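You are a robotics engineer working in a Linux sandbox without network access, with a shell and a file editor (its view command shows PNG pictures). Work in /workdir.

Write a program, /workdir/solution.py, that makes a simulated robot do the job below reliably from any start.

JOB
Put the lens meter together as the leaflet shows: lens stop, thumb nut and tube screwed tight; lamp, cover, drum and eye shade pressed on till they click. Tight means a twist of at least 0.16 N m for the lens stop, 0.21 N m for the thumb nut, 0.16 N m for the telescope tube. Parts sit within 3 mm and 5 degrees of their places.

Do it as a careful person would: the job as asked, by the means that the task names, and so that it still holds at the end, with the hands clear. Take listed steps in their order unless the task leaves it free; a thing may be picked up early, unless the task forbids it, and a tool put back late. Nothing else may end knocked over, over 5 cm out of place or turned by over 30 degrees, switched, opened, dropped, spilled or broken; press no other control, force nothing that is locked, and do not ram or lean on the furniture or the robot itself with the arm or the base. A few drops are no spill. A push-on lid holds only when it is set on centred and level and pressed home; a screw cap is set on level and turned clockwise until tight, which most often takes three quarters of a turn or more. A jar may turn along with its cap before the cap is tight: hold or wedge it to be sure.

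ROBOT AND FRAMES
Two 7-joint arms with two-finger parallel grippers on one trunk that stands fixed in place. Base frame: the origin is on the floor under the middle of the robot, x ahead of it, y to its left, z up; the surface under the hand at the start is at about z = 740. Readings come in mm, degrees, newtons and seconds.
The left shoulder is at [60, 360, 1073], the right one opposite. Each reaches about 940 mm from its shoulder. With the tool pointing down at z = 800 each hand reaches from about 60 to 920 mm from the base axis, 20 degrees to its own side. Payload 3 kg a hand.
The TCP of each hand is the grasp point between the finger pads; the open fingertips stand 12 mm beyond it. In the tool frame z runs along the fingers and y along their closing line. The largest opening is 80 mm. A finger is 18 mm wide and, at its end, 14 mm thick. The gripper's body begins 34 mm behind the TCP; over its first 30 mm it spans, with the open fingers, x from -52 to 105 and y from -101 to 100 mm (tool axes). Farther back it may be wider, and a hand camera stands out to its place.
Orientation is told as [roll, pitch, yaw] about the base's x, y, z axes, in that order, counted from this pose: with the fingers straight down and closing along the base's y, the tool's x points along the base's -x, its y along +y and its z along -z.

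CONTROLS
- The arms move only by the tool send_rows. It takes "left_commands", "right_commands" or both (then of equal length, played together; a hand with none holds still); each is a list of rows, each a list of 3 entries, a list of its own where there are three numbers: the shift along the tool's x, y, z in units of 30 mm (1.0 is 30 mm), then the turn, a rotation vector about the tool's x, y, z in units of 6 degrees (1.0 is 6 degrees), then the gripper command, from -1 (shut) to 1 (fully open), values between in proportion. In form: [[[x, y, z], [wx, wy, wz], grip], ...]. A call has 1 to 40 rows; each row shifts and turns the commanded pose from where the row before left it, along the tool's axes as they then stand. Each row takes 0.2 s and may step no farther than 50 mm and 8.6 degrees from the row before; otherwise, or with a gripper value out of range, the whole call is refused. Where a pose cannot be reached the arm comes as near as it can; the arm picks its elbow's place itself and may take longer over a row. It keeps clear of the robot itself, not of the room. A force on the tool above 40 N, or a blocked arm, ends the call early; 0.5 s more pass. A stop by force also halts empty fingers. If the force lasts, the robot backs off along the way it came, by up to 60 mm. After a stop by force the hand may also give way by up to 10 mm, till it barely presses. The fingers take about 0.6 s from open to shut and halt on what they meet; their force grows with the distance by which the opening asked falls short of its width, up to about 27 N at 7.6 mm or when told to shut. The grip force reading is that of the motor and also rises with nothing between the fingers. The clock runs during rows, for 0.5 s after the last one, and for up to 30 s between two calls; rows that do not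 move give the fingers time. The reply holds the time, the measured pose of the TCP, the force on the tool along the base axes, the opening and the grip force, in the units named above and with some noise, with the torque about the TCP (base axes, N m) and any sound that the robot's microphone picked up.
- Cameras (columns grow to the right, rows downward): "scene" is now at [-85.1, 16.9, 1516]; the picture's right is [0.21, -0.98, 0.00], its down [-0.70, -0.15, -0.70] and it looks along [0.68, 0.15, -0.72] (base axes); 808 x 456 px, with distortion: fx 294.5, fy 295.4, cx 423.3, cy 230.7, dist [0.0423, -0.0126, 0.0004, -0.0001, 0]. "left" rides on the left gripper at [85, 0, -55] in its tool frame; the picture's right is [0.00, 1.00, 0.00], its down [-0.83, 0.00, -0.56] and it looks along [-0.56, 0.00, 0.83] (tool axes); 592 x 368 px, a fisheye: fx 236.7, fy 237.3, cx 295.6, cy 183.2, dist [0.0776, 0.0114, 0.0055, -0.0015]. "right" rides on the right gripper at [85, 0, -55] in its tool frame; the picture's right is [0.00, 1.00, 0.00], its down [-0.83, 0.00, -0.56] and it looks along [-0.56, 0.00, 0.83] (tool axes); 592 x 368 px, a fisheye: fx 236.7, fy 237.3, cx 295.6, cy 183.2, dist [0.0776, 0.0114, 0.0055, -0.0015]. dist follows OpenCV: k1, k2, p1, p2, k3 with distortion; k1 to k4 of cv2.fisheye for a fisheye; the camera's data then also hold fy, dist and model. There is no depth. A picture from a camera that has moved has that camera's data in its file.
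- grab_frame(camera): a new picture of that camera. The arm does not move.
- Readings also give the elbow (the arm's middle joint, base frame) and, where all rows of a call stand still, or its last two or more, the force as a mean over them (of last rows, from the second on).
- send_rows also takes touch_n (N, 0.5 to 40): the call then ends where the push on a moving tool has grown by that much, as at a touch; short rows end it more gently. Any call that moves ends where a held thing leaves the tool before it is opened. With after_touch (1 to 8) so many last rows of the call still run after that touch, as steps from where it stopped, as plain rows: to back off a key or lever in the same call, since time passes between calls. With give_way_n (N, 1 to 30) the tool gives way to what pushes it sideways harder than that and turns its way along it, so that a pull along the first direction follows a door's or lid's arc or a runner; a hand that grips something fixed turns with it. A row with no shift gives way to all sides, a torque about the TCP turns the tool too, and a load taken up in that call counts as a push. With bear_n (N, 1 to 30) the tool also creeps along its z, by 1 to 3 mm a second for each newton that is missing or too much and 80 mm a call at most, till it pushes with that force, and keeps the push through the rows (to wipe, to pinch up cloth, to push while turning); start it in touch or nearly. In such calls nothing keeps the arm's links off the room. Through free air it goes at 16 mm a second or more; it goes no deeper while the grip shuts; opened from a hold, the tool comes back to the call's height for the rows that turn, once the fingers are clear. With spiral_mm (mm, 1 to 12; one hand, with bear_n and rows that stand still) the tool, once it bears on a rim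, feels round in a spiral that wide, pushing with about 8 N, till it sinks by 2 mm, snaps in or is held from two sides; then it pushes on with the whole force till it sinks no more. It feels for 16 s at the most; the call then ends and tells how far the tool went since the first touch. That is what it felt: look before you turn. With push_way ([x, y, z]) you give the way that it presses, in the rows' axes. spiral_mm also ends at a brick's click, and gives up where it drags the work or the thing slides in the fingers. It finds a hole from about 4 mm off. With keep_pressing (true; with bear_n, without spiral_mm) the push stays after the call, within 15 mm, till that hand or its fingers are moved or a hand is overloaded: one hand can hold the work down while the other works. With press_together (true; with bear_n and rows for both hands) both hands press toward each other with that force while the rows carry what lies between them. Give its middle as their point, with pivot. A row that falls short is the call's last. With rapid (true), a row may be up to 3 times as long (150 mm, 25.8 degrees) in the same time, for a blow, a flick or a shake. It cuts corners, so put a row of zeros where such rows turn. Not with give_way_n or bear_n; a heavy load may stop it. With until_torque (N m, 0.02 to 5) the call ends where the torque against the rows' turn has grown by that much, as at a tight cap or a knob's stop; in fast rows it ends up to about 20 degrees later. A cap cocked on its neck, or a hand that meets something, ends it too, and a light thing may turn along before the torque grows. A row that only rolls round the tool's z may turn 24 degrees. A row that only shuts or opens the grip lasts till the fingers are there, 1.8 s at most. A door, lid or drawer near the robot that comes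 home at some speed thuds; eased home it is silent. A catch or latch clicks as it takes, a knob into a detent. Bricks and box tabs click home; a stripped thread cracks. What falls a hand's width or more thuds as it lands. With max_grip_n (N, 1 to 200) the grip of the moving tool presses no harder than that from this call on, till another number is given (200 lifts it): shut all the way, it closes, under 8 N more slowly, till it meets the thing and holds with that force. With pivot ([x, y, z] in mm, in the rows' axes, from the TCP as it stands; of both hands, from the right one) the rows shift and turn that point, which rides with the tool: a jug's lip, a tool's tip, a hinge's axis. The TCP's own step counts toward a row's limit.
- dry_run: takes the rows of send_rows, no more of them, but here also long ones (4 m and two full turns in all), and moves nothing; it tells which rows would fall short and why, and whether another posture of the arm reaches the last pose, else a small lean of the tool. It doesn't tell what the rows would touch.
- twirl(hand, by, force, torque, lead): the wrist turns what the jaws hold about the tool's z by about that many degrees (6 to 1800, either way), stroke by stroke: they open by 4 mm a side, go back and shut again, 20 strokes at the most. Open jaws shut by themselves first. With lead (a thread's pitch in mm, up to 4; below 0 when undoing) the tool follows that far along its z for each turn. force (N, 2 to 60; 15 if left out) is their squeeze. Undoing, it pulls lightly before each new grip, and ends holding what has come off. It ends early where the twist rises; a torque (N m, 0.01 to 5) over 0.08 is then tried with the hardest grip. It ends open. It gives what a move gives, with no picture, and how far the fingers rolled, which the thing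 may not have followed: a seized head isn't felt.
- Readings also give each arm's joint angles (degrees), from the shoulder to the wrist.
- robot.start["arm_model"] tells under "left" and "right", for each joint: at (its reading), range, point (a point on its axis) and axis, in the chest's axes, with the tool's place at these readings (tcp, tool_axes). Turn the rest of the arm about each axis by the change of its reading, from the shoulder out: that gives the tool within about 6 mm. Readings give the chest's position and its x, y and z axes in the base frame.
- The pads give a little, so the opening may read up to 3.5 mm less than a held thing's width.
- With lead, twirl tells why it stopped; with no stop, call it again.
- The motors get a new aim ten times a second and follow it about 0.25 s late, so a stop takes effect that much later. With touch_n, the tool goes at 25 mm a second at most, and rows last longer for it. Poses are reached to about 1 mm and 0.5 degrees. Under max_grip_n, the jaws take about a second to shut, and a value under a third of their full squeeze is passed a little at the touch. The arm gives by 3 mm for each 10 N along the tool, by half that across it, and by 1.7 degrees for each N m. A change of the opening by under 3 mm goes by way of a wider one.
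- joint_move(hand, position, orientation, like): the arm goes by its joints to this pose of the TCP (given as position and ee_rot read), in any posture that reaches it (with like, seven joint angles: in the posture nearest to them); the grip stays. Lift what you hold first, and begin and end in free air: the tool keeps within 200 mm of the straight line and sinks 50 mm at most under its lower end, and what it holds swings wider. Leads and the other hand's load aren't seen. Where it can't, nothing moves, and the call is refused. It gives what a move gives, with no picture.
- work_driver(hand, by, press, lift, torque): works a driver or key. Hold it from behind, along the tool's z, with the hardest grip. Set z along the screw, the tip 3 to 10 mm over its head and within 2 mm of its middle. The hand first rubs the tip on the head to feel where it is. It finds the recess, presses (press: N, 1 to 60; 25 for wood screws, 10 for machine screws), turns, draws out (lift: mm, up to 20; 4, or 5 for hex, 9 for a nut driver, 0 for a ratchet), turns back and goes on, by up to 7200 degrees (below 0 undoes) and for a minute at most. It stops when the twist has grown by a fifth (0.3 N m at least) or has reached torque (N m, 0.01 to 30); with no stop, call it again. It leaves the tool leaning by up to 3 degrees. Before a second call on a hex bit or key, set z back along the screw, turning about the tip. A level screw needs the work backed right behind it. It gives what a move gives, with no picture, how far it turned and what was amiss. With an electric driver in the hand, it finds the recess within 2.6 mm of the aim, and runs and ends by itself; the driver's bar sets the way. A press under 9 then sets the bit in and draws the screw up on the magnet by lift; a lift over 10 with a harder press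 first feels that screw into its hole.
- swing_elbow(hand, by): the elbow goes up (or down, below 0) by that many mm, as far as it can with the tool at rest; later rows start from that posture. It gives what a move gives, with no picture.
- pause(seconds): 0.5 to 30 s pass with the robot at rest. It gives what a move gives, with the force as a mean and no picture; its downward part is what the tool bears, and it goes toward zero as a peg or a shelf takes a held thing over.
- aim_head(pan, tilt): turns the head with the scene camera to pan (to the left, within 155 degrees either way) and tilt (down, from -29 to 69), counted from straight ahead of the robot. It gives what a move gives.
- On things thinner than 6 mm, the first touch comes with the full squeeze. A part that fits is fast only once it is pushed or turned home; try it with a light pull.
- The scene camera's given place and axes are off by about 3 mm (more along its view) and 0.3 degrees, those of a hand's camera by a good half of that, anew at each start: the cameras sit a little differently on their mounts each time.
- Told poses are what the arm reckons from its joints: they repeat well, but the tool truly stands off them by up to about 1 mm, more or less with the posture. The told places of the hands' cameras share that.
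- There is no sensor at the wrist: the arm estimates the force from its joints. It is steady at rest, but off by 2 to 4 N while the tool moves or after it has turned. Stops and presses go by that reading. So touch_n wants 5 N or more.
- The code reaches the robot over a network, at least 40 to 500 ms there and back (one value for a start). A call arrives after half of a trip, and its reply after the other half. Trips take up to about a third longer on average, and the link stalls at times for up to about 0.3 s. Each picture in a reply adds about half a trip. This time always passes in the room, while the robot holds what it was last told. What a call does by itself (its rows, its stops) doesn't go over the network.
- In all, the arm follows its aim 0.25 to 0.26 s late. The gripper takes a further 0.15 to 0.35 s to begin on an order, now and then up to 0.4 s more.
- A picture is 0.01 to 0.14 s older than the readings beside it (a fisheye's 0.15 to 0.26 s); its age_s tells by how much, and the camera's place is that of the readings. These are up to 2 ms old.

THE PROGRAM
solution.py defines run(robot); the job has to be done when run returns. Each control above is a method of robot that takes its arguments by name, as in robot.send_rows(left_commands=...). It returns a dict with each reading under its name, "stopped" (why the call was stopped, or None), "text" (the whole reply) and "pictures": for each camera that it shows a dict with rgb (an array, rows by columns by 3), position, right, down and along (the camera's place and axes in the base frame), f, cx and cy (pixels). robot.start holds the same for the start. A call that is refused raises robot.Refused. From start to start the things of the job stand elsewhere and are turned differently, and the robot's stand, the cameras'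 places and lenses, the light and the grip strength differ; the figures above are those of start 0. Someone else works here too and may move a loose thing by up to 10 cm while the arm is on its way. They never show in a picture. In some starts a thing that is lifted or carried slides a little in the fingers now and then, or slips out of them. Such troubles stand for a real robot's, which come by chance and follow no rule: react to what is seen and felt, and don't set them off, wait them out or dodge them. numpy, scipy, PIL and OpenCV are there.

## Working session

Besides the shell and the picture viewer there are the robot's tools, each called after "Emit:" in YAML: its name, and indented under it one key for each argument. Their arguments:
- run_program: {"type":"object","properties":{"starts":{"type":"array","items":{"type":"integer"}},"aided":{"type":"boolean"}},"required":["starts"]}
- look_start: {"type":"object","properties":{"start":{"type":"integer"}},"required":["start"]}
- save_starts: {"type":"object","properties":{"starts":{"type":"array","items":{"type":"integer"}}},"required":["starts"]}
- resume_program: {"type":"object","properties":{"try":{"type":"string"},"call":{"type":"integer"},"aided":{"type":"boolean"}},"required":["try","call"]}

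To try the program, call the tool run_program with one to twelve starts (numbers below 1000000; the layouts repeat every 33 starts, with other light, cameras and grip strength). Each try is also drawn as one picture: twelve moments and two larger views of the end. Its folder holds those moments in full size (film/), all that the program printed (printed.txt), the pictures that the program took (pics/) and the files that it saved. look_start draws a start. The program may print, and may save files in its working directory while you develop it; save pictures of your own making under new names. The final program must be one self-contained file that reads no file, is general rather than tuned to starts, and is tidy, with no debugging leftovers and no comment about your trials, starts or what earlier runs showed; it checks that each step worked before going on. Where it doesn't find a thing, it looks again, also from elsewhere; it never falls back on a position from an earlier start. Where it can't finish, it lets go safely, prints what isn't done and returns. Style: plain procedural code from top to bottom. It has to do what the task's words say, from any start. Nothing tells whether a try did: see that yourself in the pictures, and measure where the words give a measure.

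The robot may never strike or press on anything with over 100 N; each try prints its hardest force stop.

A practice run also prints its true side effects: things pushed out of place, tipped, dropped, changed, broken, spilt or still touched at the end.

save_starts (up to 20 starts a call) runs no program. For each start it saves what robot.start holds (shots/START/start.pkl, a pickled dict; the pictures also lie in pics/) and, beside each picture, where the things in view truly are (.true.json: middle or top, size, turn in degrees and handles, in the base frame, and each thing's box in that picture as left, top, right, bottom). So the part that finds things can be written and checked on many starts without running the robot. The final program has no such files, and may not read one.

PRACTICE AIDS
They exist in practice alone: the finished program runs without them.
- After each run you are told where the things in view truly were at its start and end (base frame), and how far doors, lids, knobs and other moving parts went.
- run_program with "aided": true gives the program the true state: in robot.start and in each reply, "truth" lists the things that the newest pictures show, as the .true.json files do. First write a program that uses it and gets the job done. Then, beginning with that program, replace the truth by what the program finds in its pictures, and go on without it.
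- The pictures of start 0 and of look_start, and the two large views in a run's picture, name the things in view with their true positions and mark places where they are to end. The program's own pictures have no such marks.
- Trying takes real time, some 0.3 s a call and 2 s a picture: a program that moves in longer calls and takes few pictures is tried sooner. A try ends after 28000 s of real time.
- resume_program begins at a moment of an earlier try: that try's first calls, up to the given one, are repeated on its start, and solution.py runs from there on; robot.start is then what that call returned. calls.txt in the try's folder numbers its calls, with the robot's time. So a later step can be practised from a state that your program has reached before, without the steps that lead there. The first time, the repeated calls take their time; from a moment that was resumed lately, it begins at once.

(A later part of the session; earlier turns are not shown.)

```bash
cd /workdir && cat src/a_model.py src/e_move.py
```

```text
"""Put the hand lens meter together as its leaflet shows.

Lengths are in mm and angles in degrees; a pose is a 4 x 4 matrix.
"""
import contextlib
import itertools

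import cv2
import numpy as np
from scipy.spatial import ConvexHull
from scipy.spatial.transform import Rotation

# ---------------------------------------------------------------- shapes

# A solid is (form, x, y, a, b, bottom, top, paint). A "box" is a by b wide and
# a "cone" has radius a below and b above; a "slot" or "bore" is a hollow of such a
# form in the solids just before it.
SHAPES = {
    "mat": [("box", 0, 0, 300, 680, -0.5, 0, "mat")],
    "finger pads": [("box", 0.4, side * 44.1, 17.5, 8.2, -5.6, 10, "black") for side in (-1, 1)],
    "base": [
        ("box", 0, 0, 152, 186, 1, 40, "cream"),
        ("box", -43, -69, 47, 23, 40, 43, "black"),
        ("box", 0, 71, 66, 38, 40, 124, "cream"),
        ("cone", 0, 71, 4, 4, 124, 166, None),
        ("cone", -24, 71, 3, 3, 124, 136, None),
        ("cone", 24, 71, 3, 3, 124, 136, None),
        ("cone", 0, -7, 11, 11, 40, 65, None),
        ("cone", -42, 30, 5.5, 5.5, 40, 88, None),
        ("cone", 42, 30, 5.5, 5.5, 40, 88, None),
        ("cone", -42, 30, 3, 3, 88, 102, None),
        ("cone", 42, 30, 3, 3, 88, 102, None),
        ("box", 58, 5, 15.6, 15.6, 40, 72, "cream"),
        ("box", 58, 5, 10, 10, 72, 96, None),
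        ("cone", -54, -11, 4, 4, 40, 51, None),
        ("box", 58, -42, 25.6, 63.6, 40, 45, "cream"),
        ("slot", 58, -42, 19.2, 57.2, 40, 45, None),
        ("bore", -54, -69, 7.5, 7.5, 10, 43, None),
        ("bore", -32, -69, 7.5, 7.5, 10, 43, None),
        ("bore", 0, -7, 6.4, 6.4, 45, 65, "black"),
    ],
    "lamp": [("cone", 0, 0, 8, 8, 13, 24, "green"), ("cone", 0, 0, 6, 6, 0, 13, "brass")],
    "battery": [("cone", 0, 0, 7, 7, 0, 31, "green"), ("cone", 0, 0, 7, 7, 31, 48, "brass")],
    "wheel": [("cone", 0, 0, 28, 28, 0, 12, "white"), ("bore", 0, 0, 11.6, 11.6, 0, 12, None)],
    "cover": [("box", 0, 0, 53.2, 29.2, 0, 22.8, "blue"), ("slot", 0, 0, 48, 24, 0, 20, None)],
    "drum": [("cone", 0, 0, 16.5, 16.5, 0, 20, "orange"), ("bore", 0, 0, 4.4, 4.4, 0, 12, None)],
    "stop": [
        ("cone", 0, 0, 16.6, 16.6, 0, 29, "black"),
        ("cone", 0, 0, 16.6, 7, 29, 45, "black"),
    ],
    "table": [
        ("box", 0, 0, 112, 14, 0, 18, "teal"),
        ("bore", -42, 0, 3.5, 3.5, 0, 18, None),
        ("bore", 42, 0, 3.5, 3.5, 0, 18, None),
    ],
    "pad": [("box", 0, 0, 18, 56, 0, 14, None), ("box", 0, 0, 15, 53, 14, 14.6, "purple")],
    "arm": [
        ("box", 0, 0, 20, 20, 0, 20, "yellow"),
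        ("box", 0, -43, 16, 66, 0, 12, "yellow"),
        ("slot", 0, 0, 10.8, 10.8, 0, 20, None),
        ("bore", 0, -28, 2.4, 2.4, 0, 12, None),
        ("bore", 0, -47, 2.4, 2.4, 0, 12, None),
        ("bore", 0, -66, 2.4, 2.4, 0, 12, None),
    ],
    "pin": [("cone", 0, 0, 5, 5, 11.5, 25.6, "red"), ("cone", 0, 0, 2, 2, 0, 11.5, None)],
    "bridge": [
        ("box", 0, 0, 72, 42, 0, 26, "cream"),
        ("box", 0, -41.5, 32, 41, 0, 10, "cream"),
        ("cone", 0, -78, 20, 20, 0, 10, "cream"),
        ("bore", 0, -78, 13.4, 13.4, 0, 10, None),
        ("bore", 0, 0, 4.7, 4.7, 0, 26, None),
        ("bore", -24, 0, 3.4, 3.4, 0, 26, None),
        ("bore", 24, 0, 3.4, 3.4, 0, 26, None),
    ],
    "tube": [
        ("cone", 0, 0, 16, 16, 9, 45, "steel"),
        ("cone", 0, 0, 12.5, 12.5, 0, 9, "brass"),
        ("bore", 0, 0, 11, 11, 0, 45, "black"),
    ],
    "nut": [
        ("cone", 0, 0, 15, 15, 5, 15, "brass"),
        ("cone", 0, 0, 8, 8, 0, 5, "brass"),
        ("bore", 0, 0, 4.3, 4.3, 0, 15, None),
    ],
    "eyepiece": [
        ("cone", 0, 0, 14.8, 14.8, 13.5, 26, "blue"),
        ("cone", 0, 0, 10, 10, 0, 13.5, "steel"),
        ("cone", 0, 0, 12, 12, 26, 32, "black"),
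        ("bore", 0, 0, 8.3, 8.3, 31.9, 32, None),
    ],
    "shade": [
        ("cone", 0, 0, 15.8, 15.8, 0, 7, "black"),
        ("cone", 0, 0, 15.8, 19, 7, 15, "black"),
        ("bore", 0, 0, 12.5, 17, 7, 15, "black"),
        ("bore", 0, 0, 12.5, 12.5, 0, 7, "black"),
    ],
}

# The bench and its fittings, counted from the mat: the top, the rack, the neighbours'
# work, the scrap tray, the wall, the fronts, temples and tips of two pairs of glasses
# and, as flights of steps, the two leaning leaflets.
WALL = 371
LEAFLETS = [(180, -172), (84, 612)]
FIXTURES = [
    ("box", 200, 0, 760, 2400, -30, 0, None),
    ("box", -111, 205, 44, 198, 0, 19, None),
    ("box", 30, -750, 200, 200, 0, 45, None),
    ("box", 200, -750, 160, 200, 0, 230, None),
    ("box", -70, 640, 150, 190, 0, 150, None),
    ("box", -55, 590, 145, 395, 0, 35, None),
    ("box", WALL + 100, 0, 200, 2400, 0, 900, None),
    *[("box", x, -560, 144, 22, 0, 44, None) for x in (-57, 120)],
    *[("box", x + side * 70, -497, 8, 110, 0, 10, None) for x in (-57, 120) for side in (-1, 1)],
    *[("box", x + side * 65, -427, 9, 32, 0, 24, None) for x in (-57, 120) for side in (-1, 1)],
    *[("box", x + 45 + 0.52 * top, y, 100, 422, 0, top, None) for x, y in LEAFLETS for top in range(10, 271, 10)],
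]

# The hand behind its fingers, in the tool frame: body, plug, camera and wrist.
HAND = [
    ("box", 0, 0, 41, 204, -46, -34, None),
    ("box", 0, 0, 52, 206, -70, -46, None),
    ("box", 0, 0, 64, 206, -126, -70, None),
    ("box", -39, 0, 28, 44, -84, -43, None),
    ("box", 93, 0, 46, 48, -100, -46, None),
    ("box", 50, 0, 40, 44, -105, -68, None),
    ("box", -45, 0, 88, 52, -155, -112, None),
    ("box", 0, 0, 90, 90, -250, -105, None),
]

ROUND = {"lamp", "battery", "wheel", "drum", "stop", "pin", "tube", "nut", "eyepiece", "shade"}
LOPSIDED = {"arm", "bridge"}

# What is known so far: the robot, its last readings and where things are.
NOW = {}

# ---------------------------------------------------------------- poses

TABLE_Z = 740.0
DECK = 40.0
DOWN = np.diag([-1.0, 1.0, -1.0, 1.0])


def shift(x=0.0, y=0.0, z=0.0):
    pose = np.eye(4)
    pose[:3, 3] = x, y, z
    return pose


def turn(x=0.0, y=0.0, z=0.0):
    pose = np.eye(4)
    pose[:3, :3] = cv2.Rodrigues(np.radians([x, y, z]))[0]
    return pose


def inverse(pose):
    return np.linalg.inv(pose)


def carry(pose, points):
    return np.asarray(points, float) @ pose[:3, :3].T + pose[:3, 3]


def unit(vectors):
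    return vectors / (np.linalg.norm(vectors, axis=-1, keepdims=True) + 1e-12)


def turn_of(pose):
    return Rotation.from_matrix(pose[:3, :3]).as_rotvec(degrees=True)


def apart(a, b):
    """Distance and angle between two poses."""
    return np.linalg.norm(a[:3, 3] - b[:3, 3]), np.linalg.norm(turn_of(inverse(a) @ b))


def hollow(solid):
    return solid[0] in ("bore", "slot")


def square(solid):
    return solid[0] in ("box", "slot")


# ---------------------------------------------------------------- moving

HANDS = ("left", "right")


class Setback(Exception):
    """A step went otherwise than planned."""


def call(control, **arguments):
    try:
        reply = getattr(NOW["robot"], control)(**arguments)
    except NOW["robot"].Refused as refusal:
        raise Setback(f"the robot refused a move ({refusal})") from refusal
    NOW["reading"] = reply
    NOW["heard"] += " " + str(reply.get("heard", ""))
    note_reply(control, arguments, reply)  #dbg
    return reply


def reading(hand, what):
    return np.array(NOW["reading"][f"{hand}_{what}"], float)


def tool(hand):
    pose = shift(*reading(hand, "position"))
    pose[:3, :3] = Rotation.from_euler("xyz", reading(hand, "ee_rot"), degrees=True).as_matrix()
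    return pose @ DOWN


def look(hand):
    picture = NOW["robot"].grab_frame(camera=hand)["pictures"][hand]
    view = make_view(hand, picture, tool(hand), float(reading(hand, "gripper_width")))
    note_view(view)  #dbg
    return view


def way(start, end, shares, spin=0.0):
    """Poses at shares of the straight way between two; of the turn, spin goes about the vertical."""
    rest = turn_of(inverse(start) @ turn(z=-spin) @ end)
    poses = np.array([turn(z=spin * share) @ start @ turn(*rest * share) for share in shares])
    poses[:, :3, 3] = start[:3, 3] + np.outer(shares, (end - start)[:3, 3])
    return poses


def eased(start, end, spin=0.0):
    """A way, cut into rows, that starts and ends gently."""
    distance = apart(start, end)[0]
    angle = np.hypot(spin, apart(start, turn(z=-spin) @ end)[1])
    count = int(np.ceil(max(distance / 30, angle / 5, 0.55 * np.sqrt(distance), 1)))
    return list(way(start, end, (1 - np.cos(np.pi * np.arange(1, count + 1) / count)) / 2, spin))


def rows_through(hand, poses):
    steps = [inverse(one) @ two for one, two in zip([NOW["aim"][hand], *poses], poses)]
    grip = float(np.clip(NOW["opening"][hand] / 40 - 1, -1, 1))
    return [[(step[:3, 3] / 30).tolist(), (turn_of(step) / 6).tolist(), grip] for step in steps]


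def play(hand, poses, **options):
    """Send the tool through the poses, one a row; give why it stopped early, if it did."""
    for first in range(0, len(poses), 40):
        some = poses[first:first + 40]
        reply = call("send_rows", **{f"{hand}_commands": rows_through(hand, some)}, **options)
        stopped = reply["stopped"] or ("out of reach" if any("out of reach" in name for name in reply) else None)
        NOW["aim"][hand] = tool(hand) if stopped else some[-1]
        if NOW["load"] and abs(reading(hand, "gripper_width") - NOW["load"]["width"]) > 4:
            raise Setback(f"the {NOW['load']['kind']} slipped")
        if stopped:
            return stopped
    return None


def follow(hand, poses):
    """Move through free air, where the measured pose also tells where the commanded one lies."""
    stopped = play(hand, poses + poses[-1:])
    distance, angle = apart(tool(hand), poses[-1])
    note_miss(tool(hand), poses[-1])  #dbg
    NOW["aim"][hand] = way(NOW["aim"][hand], tool(hand), [0.2 if distance < 2 and angle < 1 else 1])[0]
    if stopped:
        play(hand, [shift(*np.clip(reading(hand, "wrist_force") / 2, -15, 15)) @ NOW["aim"][hand]])
    if stopped or distance > 8 or angle > 4:
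        NOW["failed"][hand].append(poses[-1])
        raise Setback(f"the {hand} hand did not get where it was sent")


def push(hand, depth, force, step=2.0):
    """Go straight down (or up, below 0) by up to depth, till the push has grown by the force; tell whether it did."""
    start, count = NOW["aim"][hand], int(abs(depth) / step) + 1
    stopped = play(hand, [shift(z=-depth * (i + 1) / count) @ start for i in range(count)], touch_n=force)
    if stopped and "line" in stopped:
        NOW["aim"][hand] = shift(z=tool(hand)[2, 3] - start[2, 3]) @ start
    return bool(stopped)


def glide(hand, pose):
    follow(hand, eased(NOW["aim"][hand], pose))


def rise(hand, height):
    """Go straight up into free air, and take the pose reached there for the commanded one."""
    play(hand, eased(NOW["aim"][hand], shift(z=height) @ NOW["aim"][hand]))
    if apart(NOW["aim"][hand], tool(hand))[0] > 1.5:
        NOW["aim"][hand] = tool(hand)


def set_fingers(hand, opening, **options):
    NOW["opening"][hand] = opening
    play(hand, [NOW["aim"][hand]] * 2, **options)


def legs_through(hand, stops):
    """Legs of start, end and spin that lead by the stops, over all that stands there; none if the wall is too near."""
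    heights, load = relief()[-1], NOW["load"]
    heights[heights > TABLE_Z + 500] = TABLE_Z
    points = np.vstack([skin(HAND, 12), fingers(80), fingers(20)])
    if load:
        points = np.vstack([points, carry(load["held"], corners(load["kind"]))])
    legs, at = [], NOW["aim"][hand]
    for start, end in zip([at, *stops], stops):
        spin = wound(hand, end) - wound(hand, start)
        path = way(start, end, np.linspace(0, 1, 50), spin)
        behind = [carry(inverse(NOW["mat"]) @ pose, points)[:, 0].max() for pose in path]
        if max(behind) > max(WALL - 10, behind[0], behind[-1]) + 2:
            return []
        level = (path[:, 2, 3] + sunk(heights, path, points)).max() + 18
        up, over = [shift(z=max(0, level - pose[2, 3])) @ pose for pose in (start, end)]
        legs, at = legs + [(at, up, 0), (up, over, spin)], over
    return legs + [(at, stops[-1], 0)]


def falls_short(hand, legs):
    poses = []
    for start, end, spin in legs:
        poses += list(way(start, end, np.linspace(0, 1, int(abs(spin) / 30) + 3)[1:], spin))
    reply = NOW["robot"].dry_run(**{f"{hand}_commands": rows_through(hand, poses)})
    [note("  dry", v[:200]) for k, v in reply.items() if "short" in k]  #dbg
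    return bool(reply.get(f"{hand} hand would fall short"))


def along(legs):
    return [pose for leg in legs for pose in eased(*leg)]


def easy_pose(hand, heading, yaw, reach, height):
    """The tool pointing down, so far out from the shoulder."""
    return shift(*shoulder(hand)[:2], height) @ turn(z=heading) @ shift(reach) @ turn(z=yaw - heading) @ DOWN


def drawn_in(hand, pose, reach, height):
    """An easy pose on the same side as this one, with about the same yaw."""
    heading = side_of(hand) * np.clip(side_of(hand) * bearing(hand, pose), -55, 75)
    middle_yaw = heading - 45 * side_of(hand)
    return easy_pose(hand, heading, np.clip(wound(hand, pose), middle_yaw - 145, middle_yaw + 145), reach, height)


def move_joints(hand, pose, like):
    turned = Rotation.from_matrix((pose @ DOWN)[:3, :3]).as_euler("xyz", degrees=True)
    call("joint_move", hand=hand, position=pose[:3, 3].tolist(), orientation=turned.tolist(), like=like.tolist())
    NOW["aim"][hand] = tool(hand)


def relax(hand):
    """Make the measured pose the commanded one, so that the hand presses on nothing."""
    with contextlib.suppress(Setback):
        move_joints(hand, tool(hand), reading(hand, "joint angles"))


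def unwind(hand):
    """Bring the arm, high over the bench, back to its plain posture."""
    pose = drawn_in(hand, NOW["aim"][hand], 540, 1070)
    for _ in range(3):
        if play(hand, along(legs_through(hand, [pose]))) != "out of reach":
            break
        call("swing_elbow", hand=hand, by=-25)
    if tool(hand)[2, 3] > 1020:
        move_joints(hand, pose, postures(hand, pose[None])[0][0])


def travel(hand, goal, opening=None):
    """Go up as far as needed, across and down to the goal; by way of easy poses where the straight way won't do.

    The fingers take the new opening once they are clear of everything.
    """
    for attempt in range(2):
        if attempt or abs(reading(hand, "joint angles")[2]) > 80:
            unwind(hand)
        for stops in [], [drawn_in(hand, pose, 620, max(pose[2, 3], 860)) for pose in (NOW["aim"][hand], goal)]:
            legs = legs_through(hand, [*stops, goal])
            if legs and not falls_short(hand, legs):
                if opening and opening != NOW["opening"][hand]:
                    play(hand, eased(*legs.pop(0)))
                    NOW["opening"][hand] = opening
                follow(hand, along(legs))
                return
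    NOW["failed"][hand].append(goal)
    raise Setback(f"the {hand} hand finds no way")


def parking(hand):
    return easy_pose(hand, 50 * side_of(hand), 5 * side_of(hand), 620, 1040)


def park(hand):
    if apart(NOW["aim"][hand], parking(hand))[0] > 20:
        travel(hand, parking(hand))


def take_turn(hand):
    """Get the other hand out of this one's way."""
    park(HANDS[hand == "left"])
    NOW["hand"] = hand
```

```bash
cd /workdir && cat src/f_plan.py src/g_survey.py
```

```text
# ---------------------------------------------------------------- the leaflet's steps

# The part, its seat in the base's frame, and the height at which it first meets the meter.
STEPS = [
    ("lamp", (0, -7, 52), 65),
    ("battery", (-54, -69, 9), 43),
    ("battery", (-32, -69, 9), 43),
    ("wheel", (0, -7, 40), 77),
    ("cover", (-43, -69, 40), 59),
    ("drum", (-54, -11, 40), 51),
    ("stop", (0, -7, 53), 77),
    ("table", (0, 30, 88), 102),
    ("pad", (58, -42, 40), 45),
    ("arm", (58, 5, 72), 97),
    ("pin", (58, -23, 72), 84),
    ("pin", (58, -42, 72), 84),
    ("pin", (58, -61, 72), 84),
    ("bridge", (0, 71, 124.5), 167),
    ("nut", (0, 71, 150.5), 167),
    ("tube", (0, -7, 125), 134),
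    ("eyepiece", (0, -7, 157), 170),
    ("shade", (0, -7, 183), 189),
]
PRESSED = {"lamp", "cover", "drum", "shade"}

# For each thread: the twist in N m that makes it tight, its length in turns, and the
# grips in N that run it down and that finish it.
THREADS = {"stop": (0.16, 3, 10, 15), "nut": (0.21, 6.3, 17, 32), "tube": (0.16, 3, 10, 15)}

# How far over its seat a part is let go: a thread is yet to be turned, and the others sink
# by themselves. The shade is pressed on only afterwards, since the eyepiece under it is loose.
LET_GO = {"wheel": 8, "stop": 6, "nut": 8, "tube": 6, "shade": 2.5}

# How far the fingers stand apart to press on a part that has no top in its middle.
STRADDLE = {"wheel": 38, "arm": 13, "bridge": 20, "nut": 14, "tube": 20, "shade": 26}

# Where a part is held: x, y, least and greatest height, the closing line and the width there.
GRIPS = {
    "lamp": [(0, 0, 15, 24, "y", 16)],
    "battery": [(0, 0, 36, 48, "y", 14)],
    "wheel": [(0, 0, 3, 12, "y", 56)],
    "cover": [(x, 0, 7, 23, "y", 29) for x in (0, -18, 18)] + [(0, 0, 7, 23, "x", 53)],
    "drum": [(0, 0, 7, 20, "y", 33)],
    "stop": [(0, 0, 16, 29, "y", 33)],
    "table": [(x, 0, 3, 18, "y", 14) for x in (0, -25, 25, -45, 45, -48, 48)]
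    + [(x, 0, 0, 18, "z", 18) for x in (0, -45, 45)],
    "pad": [(0, y, 6.6, 14, "x", 18) for y in (0, -10, 10)] + [(0, y, 2, 14, "x", 18) for y in (0, -21, 21)]
    + [(0, 0, low, 14, "y", 56) for low in (2, 6.6)],
    "arm": [(0, 0, 2.5, 20, "x", 20), (0, -30, 2.5, 12, "x", 16), (0, -64, 2.5, 12, "x", 16),
            (0, 0, 13.2, 20, "y", 20), (0, -30, 0, 12, "z", 12), (0, -64, 0, 12, "z", 12)],
    "pin": [(0, 0, 13.5, 25.6, "y", 10)],
    "bridge": [(0, 0, 12, 26, "y", 42), (0, -5, 10, 26, "x", 72), (0, -38, 2, 10, "x", 32),
               (0, -78, 2, 10, "x", 40)],
    "tube": [(0, 0, 24, 45, "y", 32)],
    "nut": [(0, 0, 3, 15, "y", 29.5)],
    "eyepiece": [(0, 0, 15.5, 26, "y", 29.6)],
    "shade": [(0, 0, 2.5, 15, "y", 38)],
}
CLOSING = {"x": turn(z=90), "y": np.eye(4), "z": turn(x=90)}

# The hand leans about its closing line by these angles from any side of a part.
LEANS = (0, 8, 16, 24, 32, 41, 49, 58, 66, 74, 82)
SLANTS = list(itertools.product((-32, -24, -16, -8, 0, 8, 16, 24, 32), (-25, 0, 25)))

# The lines of the mat, by their x, on which parts are set down.
MAT_LINES = range(-110, 130, 15)

NO_MOVE = {"costs": [np.inf], "least": 0}

# ---------------------------------------------------------------- choosing grips


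def spins(count):
    return np.array([turn(z=360 * i / count) for i in range(count)])


def upright(pose):
    return pose[2, 2] > 0.99


def like_poses(kind, pose):
    """The poses in which a part looks as it does in this one, with the same side up."""
    if abs(pose[2, 2]) < 0.99 or kind in LOPSIDED:
        return pose[None]
    return pose @ spins(36 if kind in ROUND else 2)


def grip_cost(kind, grip, hold):
    """A cost that grows as the pads cover less of a hold; infinite if the hand meets the part elsewhere."""
    x, y, low, high, _, width = hold
    across, along, deep = carry(inverse(grip), corners(kind)).T
    if np.any((deep < -31) | ((abs(across) < 10) & (abs(along) > width / 2 + 1) & (deep < 12.5))):
        return np.inf
    across, _, deep = carry(inverse(grip), np.linspace((x, y, low), (x, y, high), 40)).T
    covered = np.mean((abs(across) < 9) & (abs(deep - 2.5) < 9.5)) * (high - low)
    lever = np.linalg.norm(middle(kind)[:2] - [x, y])
    return np.inf if covered < 4 else max(0, 9 - covered) / 2 + lever / 20 + max(0, width - 56) / 8


def grips(kind, source, target, slants=((0, 0),)):
    """The ways to hold a part from above in two poses, as a table of columns.

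    "grip" is the tool's pose in the part's frame. "onset" is the same before the fingers shut; it
    differs by a slant, a roll and a swivel, that the part gives in to as it is squeezed.
    """
    found, leans = [], np.add.outer((0, 90, 180, 270), LEANS).ravel()
    for hold, flip, lean in itertools.product(GRIPS[kind], (0, 180), leans):
        x, y, low, high, closing, width = hold
        centre = shift(x, y, (low + high) / 2)
        facing = CLOSING[closing] @ turn(z=flip) @ turn(y=lean) @ DOWN
        axes = np.array([(pose @ facing)[2, :3] for pose in (source, target)])
        if np.any(abs(axes[:, 1]) > (0.65, 0.15)) or axes[:, 2].max() > -0.1:
            continue
        tilt = np.degrees(np.arccos(np.minimum(1, -axes[:, 2]))).mean()
        for roll, swivel in slants:
            up, skew = source[2, :3], np.hypot(roll, swivel * (not even(kind, source)))
            slant = centre @ turn(*up * swivel) @ turn(*np.cross(up, facing[:3, 1]) * roll) @ inverse(centre)
            grip, opening = centre @ facing, min(80, width + 9 + 4 * round(skew / 10))
            tips = lattice((-9, 9), (-opening / 2 - 14, opening / 2 + 14), 12)
            for pose, bent, least in (source, slant, -99), (target, np.eye(4), low if upright(target) else -99):
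                floor = max((corners(kind) @ pose[2, :3]).min() + 1.3, least)
                lift = max(0, floor - (carry(bent @ grip, tips) @ pose[2, :3]).min())
                grip = shift(*pose[2, :3] * lift / np.cos(np.radians(roll))) @ grip
            cost = grip_cost(kind, grip, hold) + tilt / 13 + skew / 4
            if cost < np.inf:
                found.append((grip, slant @ grip, width, opening, cost))
    return dict(zip(("grip", "onset", "width", "opening", "cost"), map(np.array, zip(*found))))


def holds(maps, poses, tools, openings):
    """What it costs each hand to have each of the tool poses, given in a part's frame, at each pose of the part."""
    tools = poses.reshape(-1, 4, 4) @ tools[:, None]
    costs = np.zeros((len(HANDS), *tools.shape[:2]))
    for opening in set(openings):
        some = np.broadcast_to((openings == opening)[:, None], tools.shape[:2])
        costs[:, some] = crowding(maps, tools[some], opening)
    free = np.isfinite(costs[0])
    if free.any():
        costs[:, free] += [strain(hand, maps, tools[free]) for hand in HANDS]
    return costs.reshape(*costs.shape[:2], *poses.shape[:2])


def cheapest(choices, costs, count):
    costs = costs.min((0, 2, 3)) + choices["cost"]
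    kept = costs.argsort()[:np.clip(np.isfinite(costs).sum(), 1, count)]
    return {name: column[kept] for name, column in choices.items()}


def best_move(kind, maps, sources, targets, onward, slants=((0, 0),)):
    """The cheapest way to take a part from a source to a target, and what it costs from each source.

    Both are rows of like poses; onward is the cost that remains from each target, or None at the seat.
    """
    choices = grips(kind, sources[0, 0], targets[0, 0], slants)
    if not choices:
        return dict(NO_MOVE, costs=np.full(len(sources), np.inf))
    if len(sources) == 1 < len(targets):
        choices = cheapest(choices, holds(maps, sources, choices["onset"], choices["opening"]), 16)
    if len(targets) == 1 < len(sources):
        choices = cheapest(choices, holds(maps, targets, choices["grip"], choices["width"] + 6), 16)
    puts = holds(maps, targets, choices["grip"], choices["width"] + 6) + choices["cost"][:, None, None]
    steepness = np.degrees(np.arccos(np.clip(-choices["grip"][:, 2, 2], -1, 1)))
    puts += np.maximum(0, steepness - 40)[:, None, None] / 2 if onward is None else onward[:, None]
    costs = holds(maps, sources, choices["onset"], choices["opening"]) + puts.min((2, 3), keepdims=True)
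    costs[int(NOW["hand"] == "left")] += 0.3
    hand, grip, *source = np.unravel_index(costs.argmin(), costs.shape)
    return {"costs": costs.min((0, 1, 3)), "least": puts.min(), "hand": HANDS[hand], "seats": onward is None,
            "from": sources[tuple(source)], "to": targets.reshape(-1, 4, 4)[puts[hand, grip].argmin()],
            **{name: column[grip] for name, column in choices.items()}}


def free_spots(kind, maps, xs, count):
    """The roomiest places for a part on the lines of the mat with these x."""
    spots = carry(NOW["mat"], lattice(xs, np.arange(-330, 331, 15))).reshape(-1, 3)
    room, tall = [cv2.distanceTransform(np.uint8(maps[0] <= TABLE_Z + height), cv2.DIST_L2, 3)[cells(spots)]
                  for height in (1, 60)]
    room -= np.linalg.norm(corners(kind) - middle(kind), axis=1).max()
    merit = np.minimum(room, 60) / 20 + np.minimum(tall, 150) / 40 - np.where(room < 8, np.inf, 0)
    for hand in HANDS:
        reach = np.linalg.norm(spots - shoulder(hand), axis=1)
        merit -= np.clip(reach - 720, 0, 150) / 100 + np.maximum(520 - reach, 0) / 50
    found = []
    while len(found) < count and np.isfinite(merit.max()):
        found.append(spots[merit.argmax()])
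        merit[np.linalg.norm(spots - found[-1], axis=1) < 130] = -np.inf
    return found


def spread_over(kind, rest, spots):
    """Rows of like poses for a part in a rest, on each of the spots and turned every way."""
    rest = shift(*-carry(rest, middle(kind))[:2]) @ rest
    yaws = spins(36)[:36 // len(like_poses(kind, rest)):2]
    return np.array([like_poses(kind, shift(*spot) @ yaw @ rest) for spot in spots for yaw in yaws])


def stations(kind, pose, maps):
    """Where a part may be set down on its way, upright first: for each rest, rows of like poses."""
    standing_up, *lying = rests(kind)
    spots, useful = free_spots(kind, maps, MAT_LINES, 3), [standing_up]
    if pose[2, 2] < 0.8:
        spots = spots[:2] + free_spots(kind, maps, [-136], 2)
        if not grips(kind, pose, standing_up):
            useful += [rest for rest in lying if grips(kind, rest, standing_up) and grips(kind, pose, rest)]
        useful.append(max(lying, key=lambda rest: rest[2, :3] @ pose[2, :3]))
    return [spread_over(kind, rest, spots) for rest in useful if spots]


def cost_of(move):
    return move["costs"][0]


def plan(part, seat, due=True):
    """The best move of a part: to its seat if it is due, or to a rest from where it gets there; else None."""
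    kind, pose, maps = part["kind"], part["pose"], relief(but=part)
    here = like_poses(kind, pose)[None]
    goals = [(like_poses(kind, NOW["base"] @ shift(*seat) @ shift(z=LET_GO.get(kind, 0)))[None], None)]
    lies_flat = nearest_rest(kind, pose)[2, :3] @ pose[2, :3] > 0.9995
    best = best_move(kind, maps, here, *goals[0]) if due and lies_flat else NO_MOVE
    if not cost_of(best) < min(best["least"] + 5, 11):
        for there in stations(kind, pose, maps):
            goals.append((there, 3 + np.min([best_move(kind, maps, there, *goal)["costs"] for goal in goals], 0)))
            best = min(best, best_move(kind, maps, here, *goals[-1]), key=cost_of)
    if cost_of(best) > 24 and goals[1:]:
        best = min(best, best_move(kind, maps, here, *goals[-1], SLANTS), key=cost_of)
    return best if cost_of(best) < np.inf else None
# ---------------------------------------------------------------- looking over the bench

# Spots of the mat, from left to right, over which a hand takes its first and its further pictures.
FIRST_SPOTS = [(-85, 270), (40, 200), (-85, 0), (40, -200), (-85, -290)]
FURTHER_SPOTS = [(0, 460), (-170, 330), (230, 230), (-170, 0), (170, 0), (120, -230), (-170, -330), (50, -480)]

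# Spots of the meter that a hand looks at for a part that fell onto it.
METER_SPOTS = [(0, -48, 50), (-58, 45, 55), (58, 50, 55), (0, 35, 145)]


def wake(robot):
    """Note how the robot stands; give the views that it starts with."""
    start = robot.start
    chest = shift(*start["chest position"])
    chest[:3, :3] = np.array(start["chest axes"]).T
    NOW.update(robot=robot, reading=start, chest=chest, creases={}, cast={}, hand="left", load=None, heard="",
               mat=None, base=None, loose=[], traces=[], placed=None, fitted=[], undone=[],
               opening={hand: 80 for hand in HANDS}, failed={hand: [] for hand in HANDS})
    NOW["aim"] = {hand: tool(hand) for hand in HANDS}
    NOW["arms"] = {hand: dict(start["arm_model"][hand], tool=inverse(chest) @ tool(hand)) for hand in HANDS}
    views = [make_view(name, picture, NOW["aim"].get(name, told_pose(picture)), 80)
             for name, picture in start["pictures"].items()]
    NOW["mount"] = {view["name"]: inverse(view["tool"]) @ told_pose(view) for view in views}
    return views


def head_views():
    """Pictures from the head to both sides, with the hands out of the way."""
    views = []
    for hand in HANDS:
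        glide(hand, parking(hand))
    for pan in (30, -30, 0):
        call("aim_head", pan=pan, tilt=45)
        picture = NOW["robot"].grab_frame(camera="scene")["pictures"]["scene"]
        views.append(make_view("scene", picture, told_pose(picture), 80))
    return views


def views_from(stands):
    """A picture from each of the hands and tool poses that can be reached."""
    views = []
    for hand, pose in stands:
        try:
            take_turn(hand)
            travel(hand, pose, 80)
            views.append(look(hand))
        except Setback as setback:
            print(f"Setback: {setback}.")
            note("VIEW SETBACK", setback)  #dbg
            rise(hand, 40)
    return views


def overview():
    poses = [shift(*carry(NOW["mat"], (*spot, 250))) @ DOWN for spot in FIRST_SPOTS]
    lefts = np.clip(sum(pose[1, 3] > 0 for pose in poses), 1, len(poses) - 1)
    lifts = np.maximum(0, sunk(relief()[-1], np.array(poses), fingers(80)) + 30)
    return views_from((HANDS[int(i >= lefts)], shift(z=lifts[i]) @ pose) for i, pose in enumerate(poses))


def viewpoints(point, height, count):
    """Hands and tool poses, at least so high over a point, that show it from different sides."""
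    maps, screens = relief(), standing()
    leans, lifts, yaws = np.array(list(itertools.product((0, -20, 20), (0, 50, 110), range(0, 360, 20)))).T
    poses = np.array([shift(*point) @ turn(z=yaw) @ turn(y=-lean) @ shift(z=height + lift) @ DOWN
                      for lean, lift, yaw in zip(leans, lifts, yaws)])
    rays = unit((poses @ NOW["mount"]["left"])[:, :3, 3] - point)
    hidden = np.any([cast(solids, pose, point, rays)[1] >= 0 for solids, pose in screens], 0)
    costs = np.array([trouble(hand, maps, poses, 80) for hand in HANDS])
    costs += 3 * crowding(maps, shift(z=-15) @ poses, 80) + lifts / 40 + abs(leans) / 20 + 30 * hidden
    stands = []
    while len(stands) < count and costs.min() < (20 if stands else 50):
        hand, best = np.unravel_index(costs.argmin(), costs.shape)
        stands.append((HANDS[hand], poses[best]))
        costs += np.interp(abs(wrapped(yaws - yaws[best])), (0, 40, 100), (30, 6, 0))
        costs[1 - hand] += 4
    return sorted(stands, key=lambda stand: (stand[0], wound(*stand)))


def inside(solids, points):
    found = np.zeros(len(points), bool)
    for solid in solids:
        _, x, y, a, b, bottom, top, _ = solid
        east, north, up = abs(points - [x, y, (bottom + top) / 2]).T
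        within = (east < a / 2) & (north < b / 2) if square(solid) else np.hypot(east, north) < (a + b) / 2
        found[within & (up < (top - bottom) / 2)] = not hollow(solid)
    return found


def taken(kind, pose):
    """Whether the room that a part needs at the pose is taken by the bench, the meter or a part already known."""
    low, high = corners(kind).min(0), corners(kind).max(0)
    points = np.array(list(itertools.product(*np.linspace(low + 1, high - 1, 12).T)))
    points = carry(pose, points[inside(SHAPES[kind], points)])
    return any(inside(solids, carry(inverse(at), points)).mean() > 0.2
               for solids, at in [(FIXTURES[:2], NOW["mat"]), *standing()])


def wanted():
    """The kinds of the parts that are neither on the meter nor known to lie anywhere."""
    kinds = [kind for kind, _, _ in STEPS[len(NOW["fitted"]) + (NOW["placed"] is not None):]]
    for part in NOW["loose"]:
        kinds.remove(part["kind"])
    return kinds


def sightings(views, fallen, within=on_bench):
    """Score, kind and pose of what looks like a wanted part on the bench, upright or else fallen, best first."""
    found = []
    for kind in sorted(set(wanted())):
        poses = [shift(z=TABLE_Z) @ rest for rest in rests(kind)[:None if fallen else 1]]
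        found += [(score, kind, pose) for score, pose in candidates(views, kind, poses, standing(), within)]
    return sorted(found, key=lambda entry: -entry[0])


def adopt(found, least):
    for score, kind, pose in sorted(found, key=lambda entry: -entry[0]):
        if score > least and kind in wanted() and not taken(kind, pose):
            NOW["loose"].append({"kind": kind, "pose": pose})
            note_part("found", score, kind, pose)  #dbg


def close_sightings(views, point):
    """Like sightings, in close views around a point, for parts that lie in any way."""
    def within(place):
        return on_bench(place) and np.linalg.norm((place - point)[:2]) < 100

    screens = standing()
    found = [(kind, pose) for score, kind, pose in sightings(views, True, within) if score > 0.3]
    askew = [(kind, pose) for kind in sorted(set(wanted())) for pose in tumbled(views, kind, screens, within)]
    found += [(kind, freed(views, kind, pose, screens, (5, 4, 3, 2, 1.5))) for kind, pose in found + askew]
    found = [(evidence(views, kind, pose, screens), kind, pose) for kind, pose in found]
    return [(score, kind, settled(views, kind, pose)) for score, kind, pose in found if score > 0.35]


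def search(leads):
    """Look closely at each lead, a kind and a point, while that kind is wanted."""
    visited = []
    for kind, point in leads:
        if kind in wanted() and all(np.linalg.norm(point - old) > 45 for old in visited):
            note("  inspect", point, DEV["n"])  #dbg
            visited.append(point)
            views = views_from(viewpoints(point, 100, 3))
            found = close_sightings(views, point)
            [note_part("     maybe", *f) for f in sorted(found, key=lambda e: -e[0])[:2]]  #dbg
            adopt(found, 0.48)


def hints(views):
    """The strong and the weak leads that the views give."""
    found = [(score, kind, carry(pose, middle(kind))) for score, kind, pose in sightings(views, True)
             if score > 0.33 and not taken(kind, pose)]
    [note("     lead", round(f[0], 2), *f[1:]) for f in found[:3]]  #dbg
    return [entry[1:] for entry in found if entry[0] > 0.5], [entry[1:] for entry in found if entry[0] <= 0.5][:5]


def find_base(views):
    found = [] if NOW["base"] is None else [refined(views, "base", NOW["base"], [])]
    if not found or found[0][0] < 0.5:
        found += candidates(views, "base", [shift(z=TABLE_Z)], [])
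    score, pose = max(found, key=lambda entry: entry[0], default=(0, None))
    if score < 0.35:
        raise Setback("the meter's base is not in sight")
    NOW["base"] = pose
    note_part("found", score, "base", pose)  #dbg


def take_stock(views):
    """Check where the base and the loose parts are, and search for those that are missing."""
    find_base(views)
    for part in list(NOW["loose"]):
        score, pose = refined(views, part["kind"], part["pose"], standing(but=part), 3)
        if score < 0.45 or apart(pose, part["pose"])[0] > 5:
            note_part("  gone", score, part["kind"], pose)  #dbg
            forget(part)
    strong, weak = hints(views)
    on_meter = [(kind, carry(NOW["base"], spot)) for kind in wanted() for spot in METER_SPOTS]
    search(strong + NOW["traces"] + weak + on_meter)
    if wanted():
        points = carry(NOW["mat"], [(*spot, 20) for spot in FURTHER_SPOTS])
        stands = sorted([stand for point in points for stand in viewpoints(point, 200, 1)], key=lambda stand: stand[0])
        search(sum(hints(views_from(stands)), []))
    note("missing", wanted())  #dbg


def survey(views):
    """Find the mat, the base and the parts that stand ready."""
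    NOW["mat"] = find_mat(views)
    if NOW["mat"] is None:
        NOW["mat"] = find_mat(head_views())
    if NOW["mat"] is None:
        raise Setback("the work mat is not in sight")
    views = overview()
    if {view["name"] for view in views} != set(HANDS):
        raise Setback("the hands do not get over the mat")
    learn_cast(views)
    for hand in HANDS:
        calibrate([view for view in views if view["name"] == hand])
    NOW["mat"] = fit(SHAPES["mat"], NOW["mat"], views, [20, 20, 0, 0, 0, 3], (8, 5, 3, 2))[0]
    find_base(views)
    adopt(sightings(views, False), 0.5)
    if wanted():
        take_stock(views)
```

```bash
cd /workdir && cat dev/debug.py dev/build.py dev/x6.py dev/x7.py dev/ed.py
```

```text
# ================= dev only =================
import pickle as _pk, sys as _sys, time as _time, traceback as _tb, os as _os, glob as _glob
np.set_printoptions(precision=2, suppress=True, linewidth=200)
DEV = {"n": 0, "views": [], "k": 0}
def note(*a, quiet=False):
    quiet or print(*a, file=DEV["log"], flush=True); print(*a, file=DEV["full"], flush=True)
_STD = ('stops so far','stopped','text','clock','pictures','truth','chest position','chest axes','head pan, tilt')
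def note_reply(control, arguments, r):
    h = "left" if "left_commands" in arguments else "right" if "right_commands" in arguments else arguments.get("hand", NOW.get("hand") or "left")
    a = {k: (len(v) if k.endswith("commands") else np.round(v, 2).tolist() if not isinstance(v, (str, bool)) else v) for k, v in arguments.items()}
    extra = {k: v for k, v in r.items() if k not in _STD and not k.startswith(("left_", "right_", "stopped")) and "joints allow" not in k}
    print(f"      #{DEV['n']} {r['clock']} {control[:6]} {a} p{r[h+'_position']} r{r[h+'_ee_rot']} F{r[h+'_wrist_force']} T{r[h+'_wrist_torque']} w{r[h+'_gripper_width']} g{r[h+'_grip_force']} q{np.round(r[h+'_joint angles']).astype(int).tolist()}", r["stopped"] or "", extra or "", file=DEV["full"], flush=True)
    if extra or r["stopped"]: print(f"    #{DEV['n']}", (r["stopped"] or "").split("): ")[-1].replace("the force on the tool changed by as much as was asked", "touch").replace("the commanded pose now lies on the row's line, as far along as the tool got", "line"), extra or "", file=DEV["log"], flush=True)
def note_miss(a, b): print("        miss", (a - b)[:3, 3], turn_of(a @ inverse(b)), file=DEV["full"], flush=True)
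def note_view(view):
    view["n"] = DEV["n"]; view["truth"] = DEV.get("truth")
    DEV["views"].append(dict({k: v for k, v in view.items() if k != "rgb"}, rgb=cv2.imencode(".png", np.uint8(view["rgb"]), [cv2.IMWRITE_PNG_COMPRESSION, 1])[1]))
    with open("views.bin", "ab") as f: _pk.dump(DEV["views"][-1], f)
    DEV["views"][-1] = None
def show(view, tag, items):
    uv = np.vstack([outline(view, s, T, [own_hand(view)] + [o for o in items if o[1] is not T])[1] for s, T in items] + [np.zeros((0, 2))])
    last = outline(view, *items[-1], [])[1]
    DEV.setdefault("shows", []).append((view["n"], tag, uv, last, items))
def note_route(kind, p):
    A, B = p["from"] @ p["onset"], p["to"] @ p["grip"]
    pitch = lambda T: np.degrees(np.arctan2(-T[2, 0], -T[2, 2]))
    note(f"{kind} #{DEV['n']} t={NOW['reading']['clock']} {p['hand']} pitch {pitch(A):.0f}->{pitch(B):.0f} yaw {yaw_of(A):.0f}->{yaw_of(B):.0f} w{p['width']} cost {cost_of(p):.1f}", "" if np.allclose(p["grip"], p["onset"]) else "SLANT %s" % turn_of(p["onset"] @ inverse(p["grip"])).round(), "" if p["seats"] else "VIA %s" % p["to"][:2, 3])
def note_part(tag, score, kind, pose): note(tag, kind, round(score, 2), carry(pose, middle(kind)).round(), "" if pose[2, 2] > 0.99 else "up %s" % pose[2, :3])
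def final_look():
    try:
        views = views_from(viewpoints(carry(NOW["base"], (0, -20, 120)), 170, 2))
        for hand in HANDS: park(hand)
    except Exception: note(_tb.format_exc())
def checkpoint(tag, **more):
    _pk.dump(({k: v for k, v in NOW.items() if k not in ("robot", "creases")}, more), open(f"ck_{DEV['n']}.pkl", "wb"))
    print("checkpoint", tag, DEV["n"], file=DEV["full"], flush=True)
def resumed(robot):
    if robot.start["clock"] < 0.5: return False
    state, DEV["more"] = _pk.loads(RESUME)
    NOW.update(state, robot=robot, creases={}); DEV["n"] = RESUME_N
    for k, v in NOW.pop("camera fix", {}).items(): NOW["mount"][k] = NOW["mount"].get(k, v) @ v
    return True
class _Count:
    def __init__(self, robot): self._r = robot
    def __getattr__(self, k):
        v = getattr(self._r, k)
        if k in ("start", "Refused"): return v
        def f(**kw):
            DEV["n"] += 1
            r = v(**kw)
            if k == "grab_frame": DEV["truth"] = r.get("truth")
            return r
        return f
_run = run
def run(robot):
    DEV["log"] = open("log.txt", "w"); DEV["full"] = open("full.txt", "w"); t = _time.time()
    try: _run(_Count(robot))
    except Exception: note(_tb.format_exc()); print("CRASH")
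    note("END real", round(_time.time() - t), "cpu", round(_time.process_time()), "clock", NOW["reading"]["clock"], "calls", DEV["n"], "pics", len(DEV["views"]))
    _pk.dump((DEV["views"], DEV.get("shows", []), {k: v for k, v in NOW.items() if k not in ("robot", "creases")}), open("views.pkl", "wb"))
"""build.py [final] | [resume RUN N] [+extra.py]"""
import glob, sys, re
a=[x for x in sys.argv[1:] if not x.startswith('+')]; extra=[x[1:] for x in sys.argv[1:] if x.startswith('+')]
src='\n\n'.join(open(f).read() for f in sorted(glob.glob('/workdir/src/[a-z]_*.py')))
if a[:1]==['final']:
    out=[];ded=None
    for l in src.split('\n'):
        ind=len(l)-len(l.lstrip())
        if ded is not None and l.strip() and ind<=ded: ded=None
        if l.endswith('#dbg'):
            if l.strip().startswith('if not resumed'): ded=ind
            continue
        out.append(l[4:] if ded is not None else l)
    src='\n'.join(out)
else:
    for e in extra: src+='\n\n'+open('/workdir/dev/'+e).read()
    src+=open('/workdir/dev/debug.py').read()
    if a[:1]==['resume']:
        src+=f"\nRESUME_N={a[2]}\nRESUME="+repr(open(glob.glob(f'/workdir/runs/{a[1]}*/ck_{a[2]}.pkl')[0],'rb').read())+'\n'
compile(src,'solution.py','exec'); open('/workdir/solution.py','w').write(src); print(len(src.split('\n')),'lines')
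_assemble = assemble
def assemble():
    _assemble()
    note("RESULT0", NOW["undone"]); print("job part over", NOW["undone"])
    kind, seat, entry = STEPS[-1]
    rng = np.random.default_rng(int(abs(NOW["base"][:2, 3]).sum() * 10))
    NOW["fitted"].pop(); hand = NOW["hand"]; yaw0 = yaw_of(tool(hand)); lost = 0
    for i in range(50):
        dz, lean, force = rng.choice([-1, 0, 0, 2, 4, 6]), rng.choice([0, 8, 16]), rng.choice([200, 200, 8])
        z = 2.5 + 12 * np.cos(np.radians(lean)) + 9 * np.sin(np.radians(lean)) + dz
        grip = shift(*carry(NOW["base"], seat)) @ shift(*rng.uniform(-0.5, 0.5, 2), z) @ turn(z=yaw0 + rng.uniform(-15, 15)) @ turn(y=-lean) @ DOWN
        NOW["opening"][hand] = 48
        glide(hand, grip); NOW["heard"] = ""
        set_fingers(hand, 0, max_grip_n=int(force)); w = reading(hand, "gripper_width"); a = NOW["heard"].strip(); NOW["heard"] = ""
        set_fingers(hand, w + 8, max_grip_n=200)
        note("CYCLE", dz, lean, force, w, repr(a), repr(NOW["heard"].strip()))
        if "pop" in a + NOW["heard"]:
            rise(hand, 40)
            try:
                make_sure(kind, shift(*seat))
            except Setback:
                lost += 1; note("FLUNG"); _assemble(); NOW["fitted"].pop()
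                if lost > 1: break
            take_turn(hand); travel(hand, shift(z=30) @ grip)
    rise(hand, 40); NOW["fitted"].append((kind, seat))
def truth_of(name, hand):
    NOW["robot"].grab_frame(camera=hand)
    return next((t for t in DEV["truth"] if t["name"] == name), None)
def blind(hand):
    other = HANDS[hand == "left"]
    call("aim_head", pan=150, tilt=-20); NOW["robot"].grab_frame(camera="scene")
    park(other); glide(other, easy_pose(other, 50 * side_of(other), 95 * side_of(other), 620, 1040) @ turn(y=-30)); NOW["robot"].grab_frame(camera=other); glide(other, parking(other))
def shade_test(rng):
    kind, seat, entry = STEPS[-1]
    part, move = next_move(kind, seat); hand = move["hand"]; blind(hand); pick(part, move)
    at = tool(hand) @ NOW["load"]["held"]; yaw0 = yaw_of(tool(hand)); let_go(hand); t = truth_of("eye shade", hand); note("T", t, len(DEV["truth"]))
    for i in range(45):
        dz, lean = rng.choice([0, 3]), rng.choice([12, 16])
        z = 2.5 + 12 * np.cos(np.radians(lean)) + 9 * np.sin(np.radians(lean)) + dz
        yaw = yaw0 + rng.uniform(-15, 15)
        NOW["opening"][hand] = 48
        glide(hand, shift(*t["centre"][:2], TABLE_Z + z) @ turn(z=yaw) @ turn(y=-lean) @ DOWN); NOW["heard"] = ""
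        set_fingers(hand, 0); w = reading(hand, "gripper_width"); s1 = NOW["reading"]["stopped"]
        set_fingers(hand, w + 8); u = truth_of("eye shade", hand)
        note("CYCLE", dz, lean, round(yaw - t["yaw"]) % 360, w, bool(s1), bool(NOW["reading"]["stopped"]), repr(NOW["heard"].strip()), u and (np.subtract(u["centre"], t["centre"]), wrapped(u["yaw"] - t["yaw"]), u["tilt"]))
        if not u or u["tilt"] > 3 or np.linalg.norm(np.subtract(u["centre"], t["centre"])) > 4:
            note("FLUNG"); break
        t = u
    rise(hand, 60)
def nut_test():
    for kind, seat, entry in STEPS[13:15]:
        bring(kind, seat, entry); NOW["placed"] = None
        if kind == "bridge": NOW["fitted"].append((kind, seat))
    hand, grip, half, opening = stroke_room(kind, seat)
    take_turn(hand); blind(hand)
    travel(hand, NOW["base"] @ shift(*seat) @ shift(z=45) @ grip)
    sight_base(look(hand), [(SHAPES[kind], NOW["base"] @ shift(*seat) @ shift(z=LET_GO[kind]))], seat)
    grip, axis = NOW["base"] @ shift(*seat) @ grip, carry(NOW["base"], seat)
    height, left = LET_GO[kind], 360 * 6.6
    NOW["opening"][hand] = opening
    glide(hand, shift(z=40) @ grip); glide(hand, shift(z=height) @ grip)
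    def pic(*tag):
        g = reading(hand, "grip_force"); set_fingers(hand, opening, max_grip_n=200)
        t = truth_of("thumb nut", hand); b = [u for u in DEV["truth"] if u["name"] == "meter base"]
        note("NUT", *tag, "g", g, t and (t["yaw"], t["foot_top_z"][0]), b and b[0]["yaw"])
    while left > 0:
        swing(hand, grip, axis, half, height, 20)
        set_fingers(hand, 0, max_grip_n=8)
        left, height = left - 2 * half, max(0, height - 8 / 6 * 2 * half / 360)
        swing(hand, grip, axis, -half, height - 0.6, 15)
        pic("light", 360 * 6.6 - left) if left < 700 else set_fingers(hand, opening, max_grip_n=200)
    def sweep(force, step, by=80):
        swing(hand, grip, axis, by / 2, 0, 20); set_fingers(hand, 0, max_grip_n=force); swing(hand, grip, axis, -by / 2, 0, step); pic("sweep", force, step, by)
    def ramp():
        swing(hand, grip, axis, 30, 0, 20)
        for k in range(12):
            set_fingers(hand, 0, max_grip_n=200); swing(hand, grip, axis, 30 - 5 * (k + 1), 0, 20)
            a, w = twist(hand, 3), reading(hand, "gripper_width"); pic("ramp", k, "w", w); note("     torque", round(a - twist(hand, 3), 2))
    for force in (12, 17, 21):
        sweep(force, 1.5, 45); sweep(force, 1.5, 45)
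    sweep(21, 8); sweep(21, 8); sweep(21, 24); sweep(21, 24); sweep(21, 24)
    if abs(grip[2, 2]) > 0.999:
        for force in (15, 25, 32):
            swing(hand, grip, axis, 30, 20, 20); set_fingers(hand, 22); push(hand, 22, force, 1.0); f = reading(hand, "wrist_force")
            play(hand, [shift(z=-0.3 * max(0, force - f[2])) @ NOW["aim"][hand]] * 2); f = reading(hand, "wrist_force")
            h = NOW["aim"][hand][2, 3] - grip[2, 3]
            swing(hand, grip, axis, -20, h, 3); f2 = reading(hand, "wrist_force"); a = twist(hand, 3); relax(hand); rise(hand, 10); a -= twist(hand, 3)
            pic("top", force, f[2], f2[2], "torque", round(a, 2))
        swing(hand, grip, axis, 0, 20, 20); glide(hand, shift(z=20) @ grip); glide(hand, grip)
    sweep(200, 1.5, 45); sweep(200, 1.5, 45); sweep(200, 24)
    sweep(200, 10, -50); ramp()
    rise(hand, 45)
def assemble():
    rng = np.random.default_rng(int(abs(NOW["base"][:2, 3]).sum() * 10))
    try: shade_test(rng)
    except Setback as e: note("SETBACK", e); recover()
    nut_test()
def sub(f,a,b):
    f='/workdir/src/'+f; s=open(f).read(); assert s.count(a)==1,(f,a,s.count(a)); open(f,'w').write(s.replace(a,b))
def span(f,a,z,b):
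    "replace from a up to (not including) z"
    f='/workdir/src/'+f; s=open(f).read(); i=s.index(a); j=s.index(z,i+1) if z else len(s); open(f,'w').write(s[:i]+b+s[j:])
```

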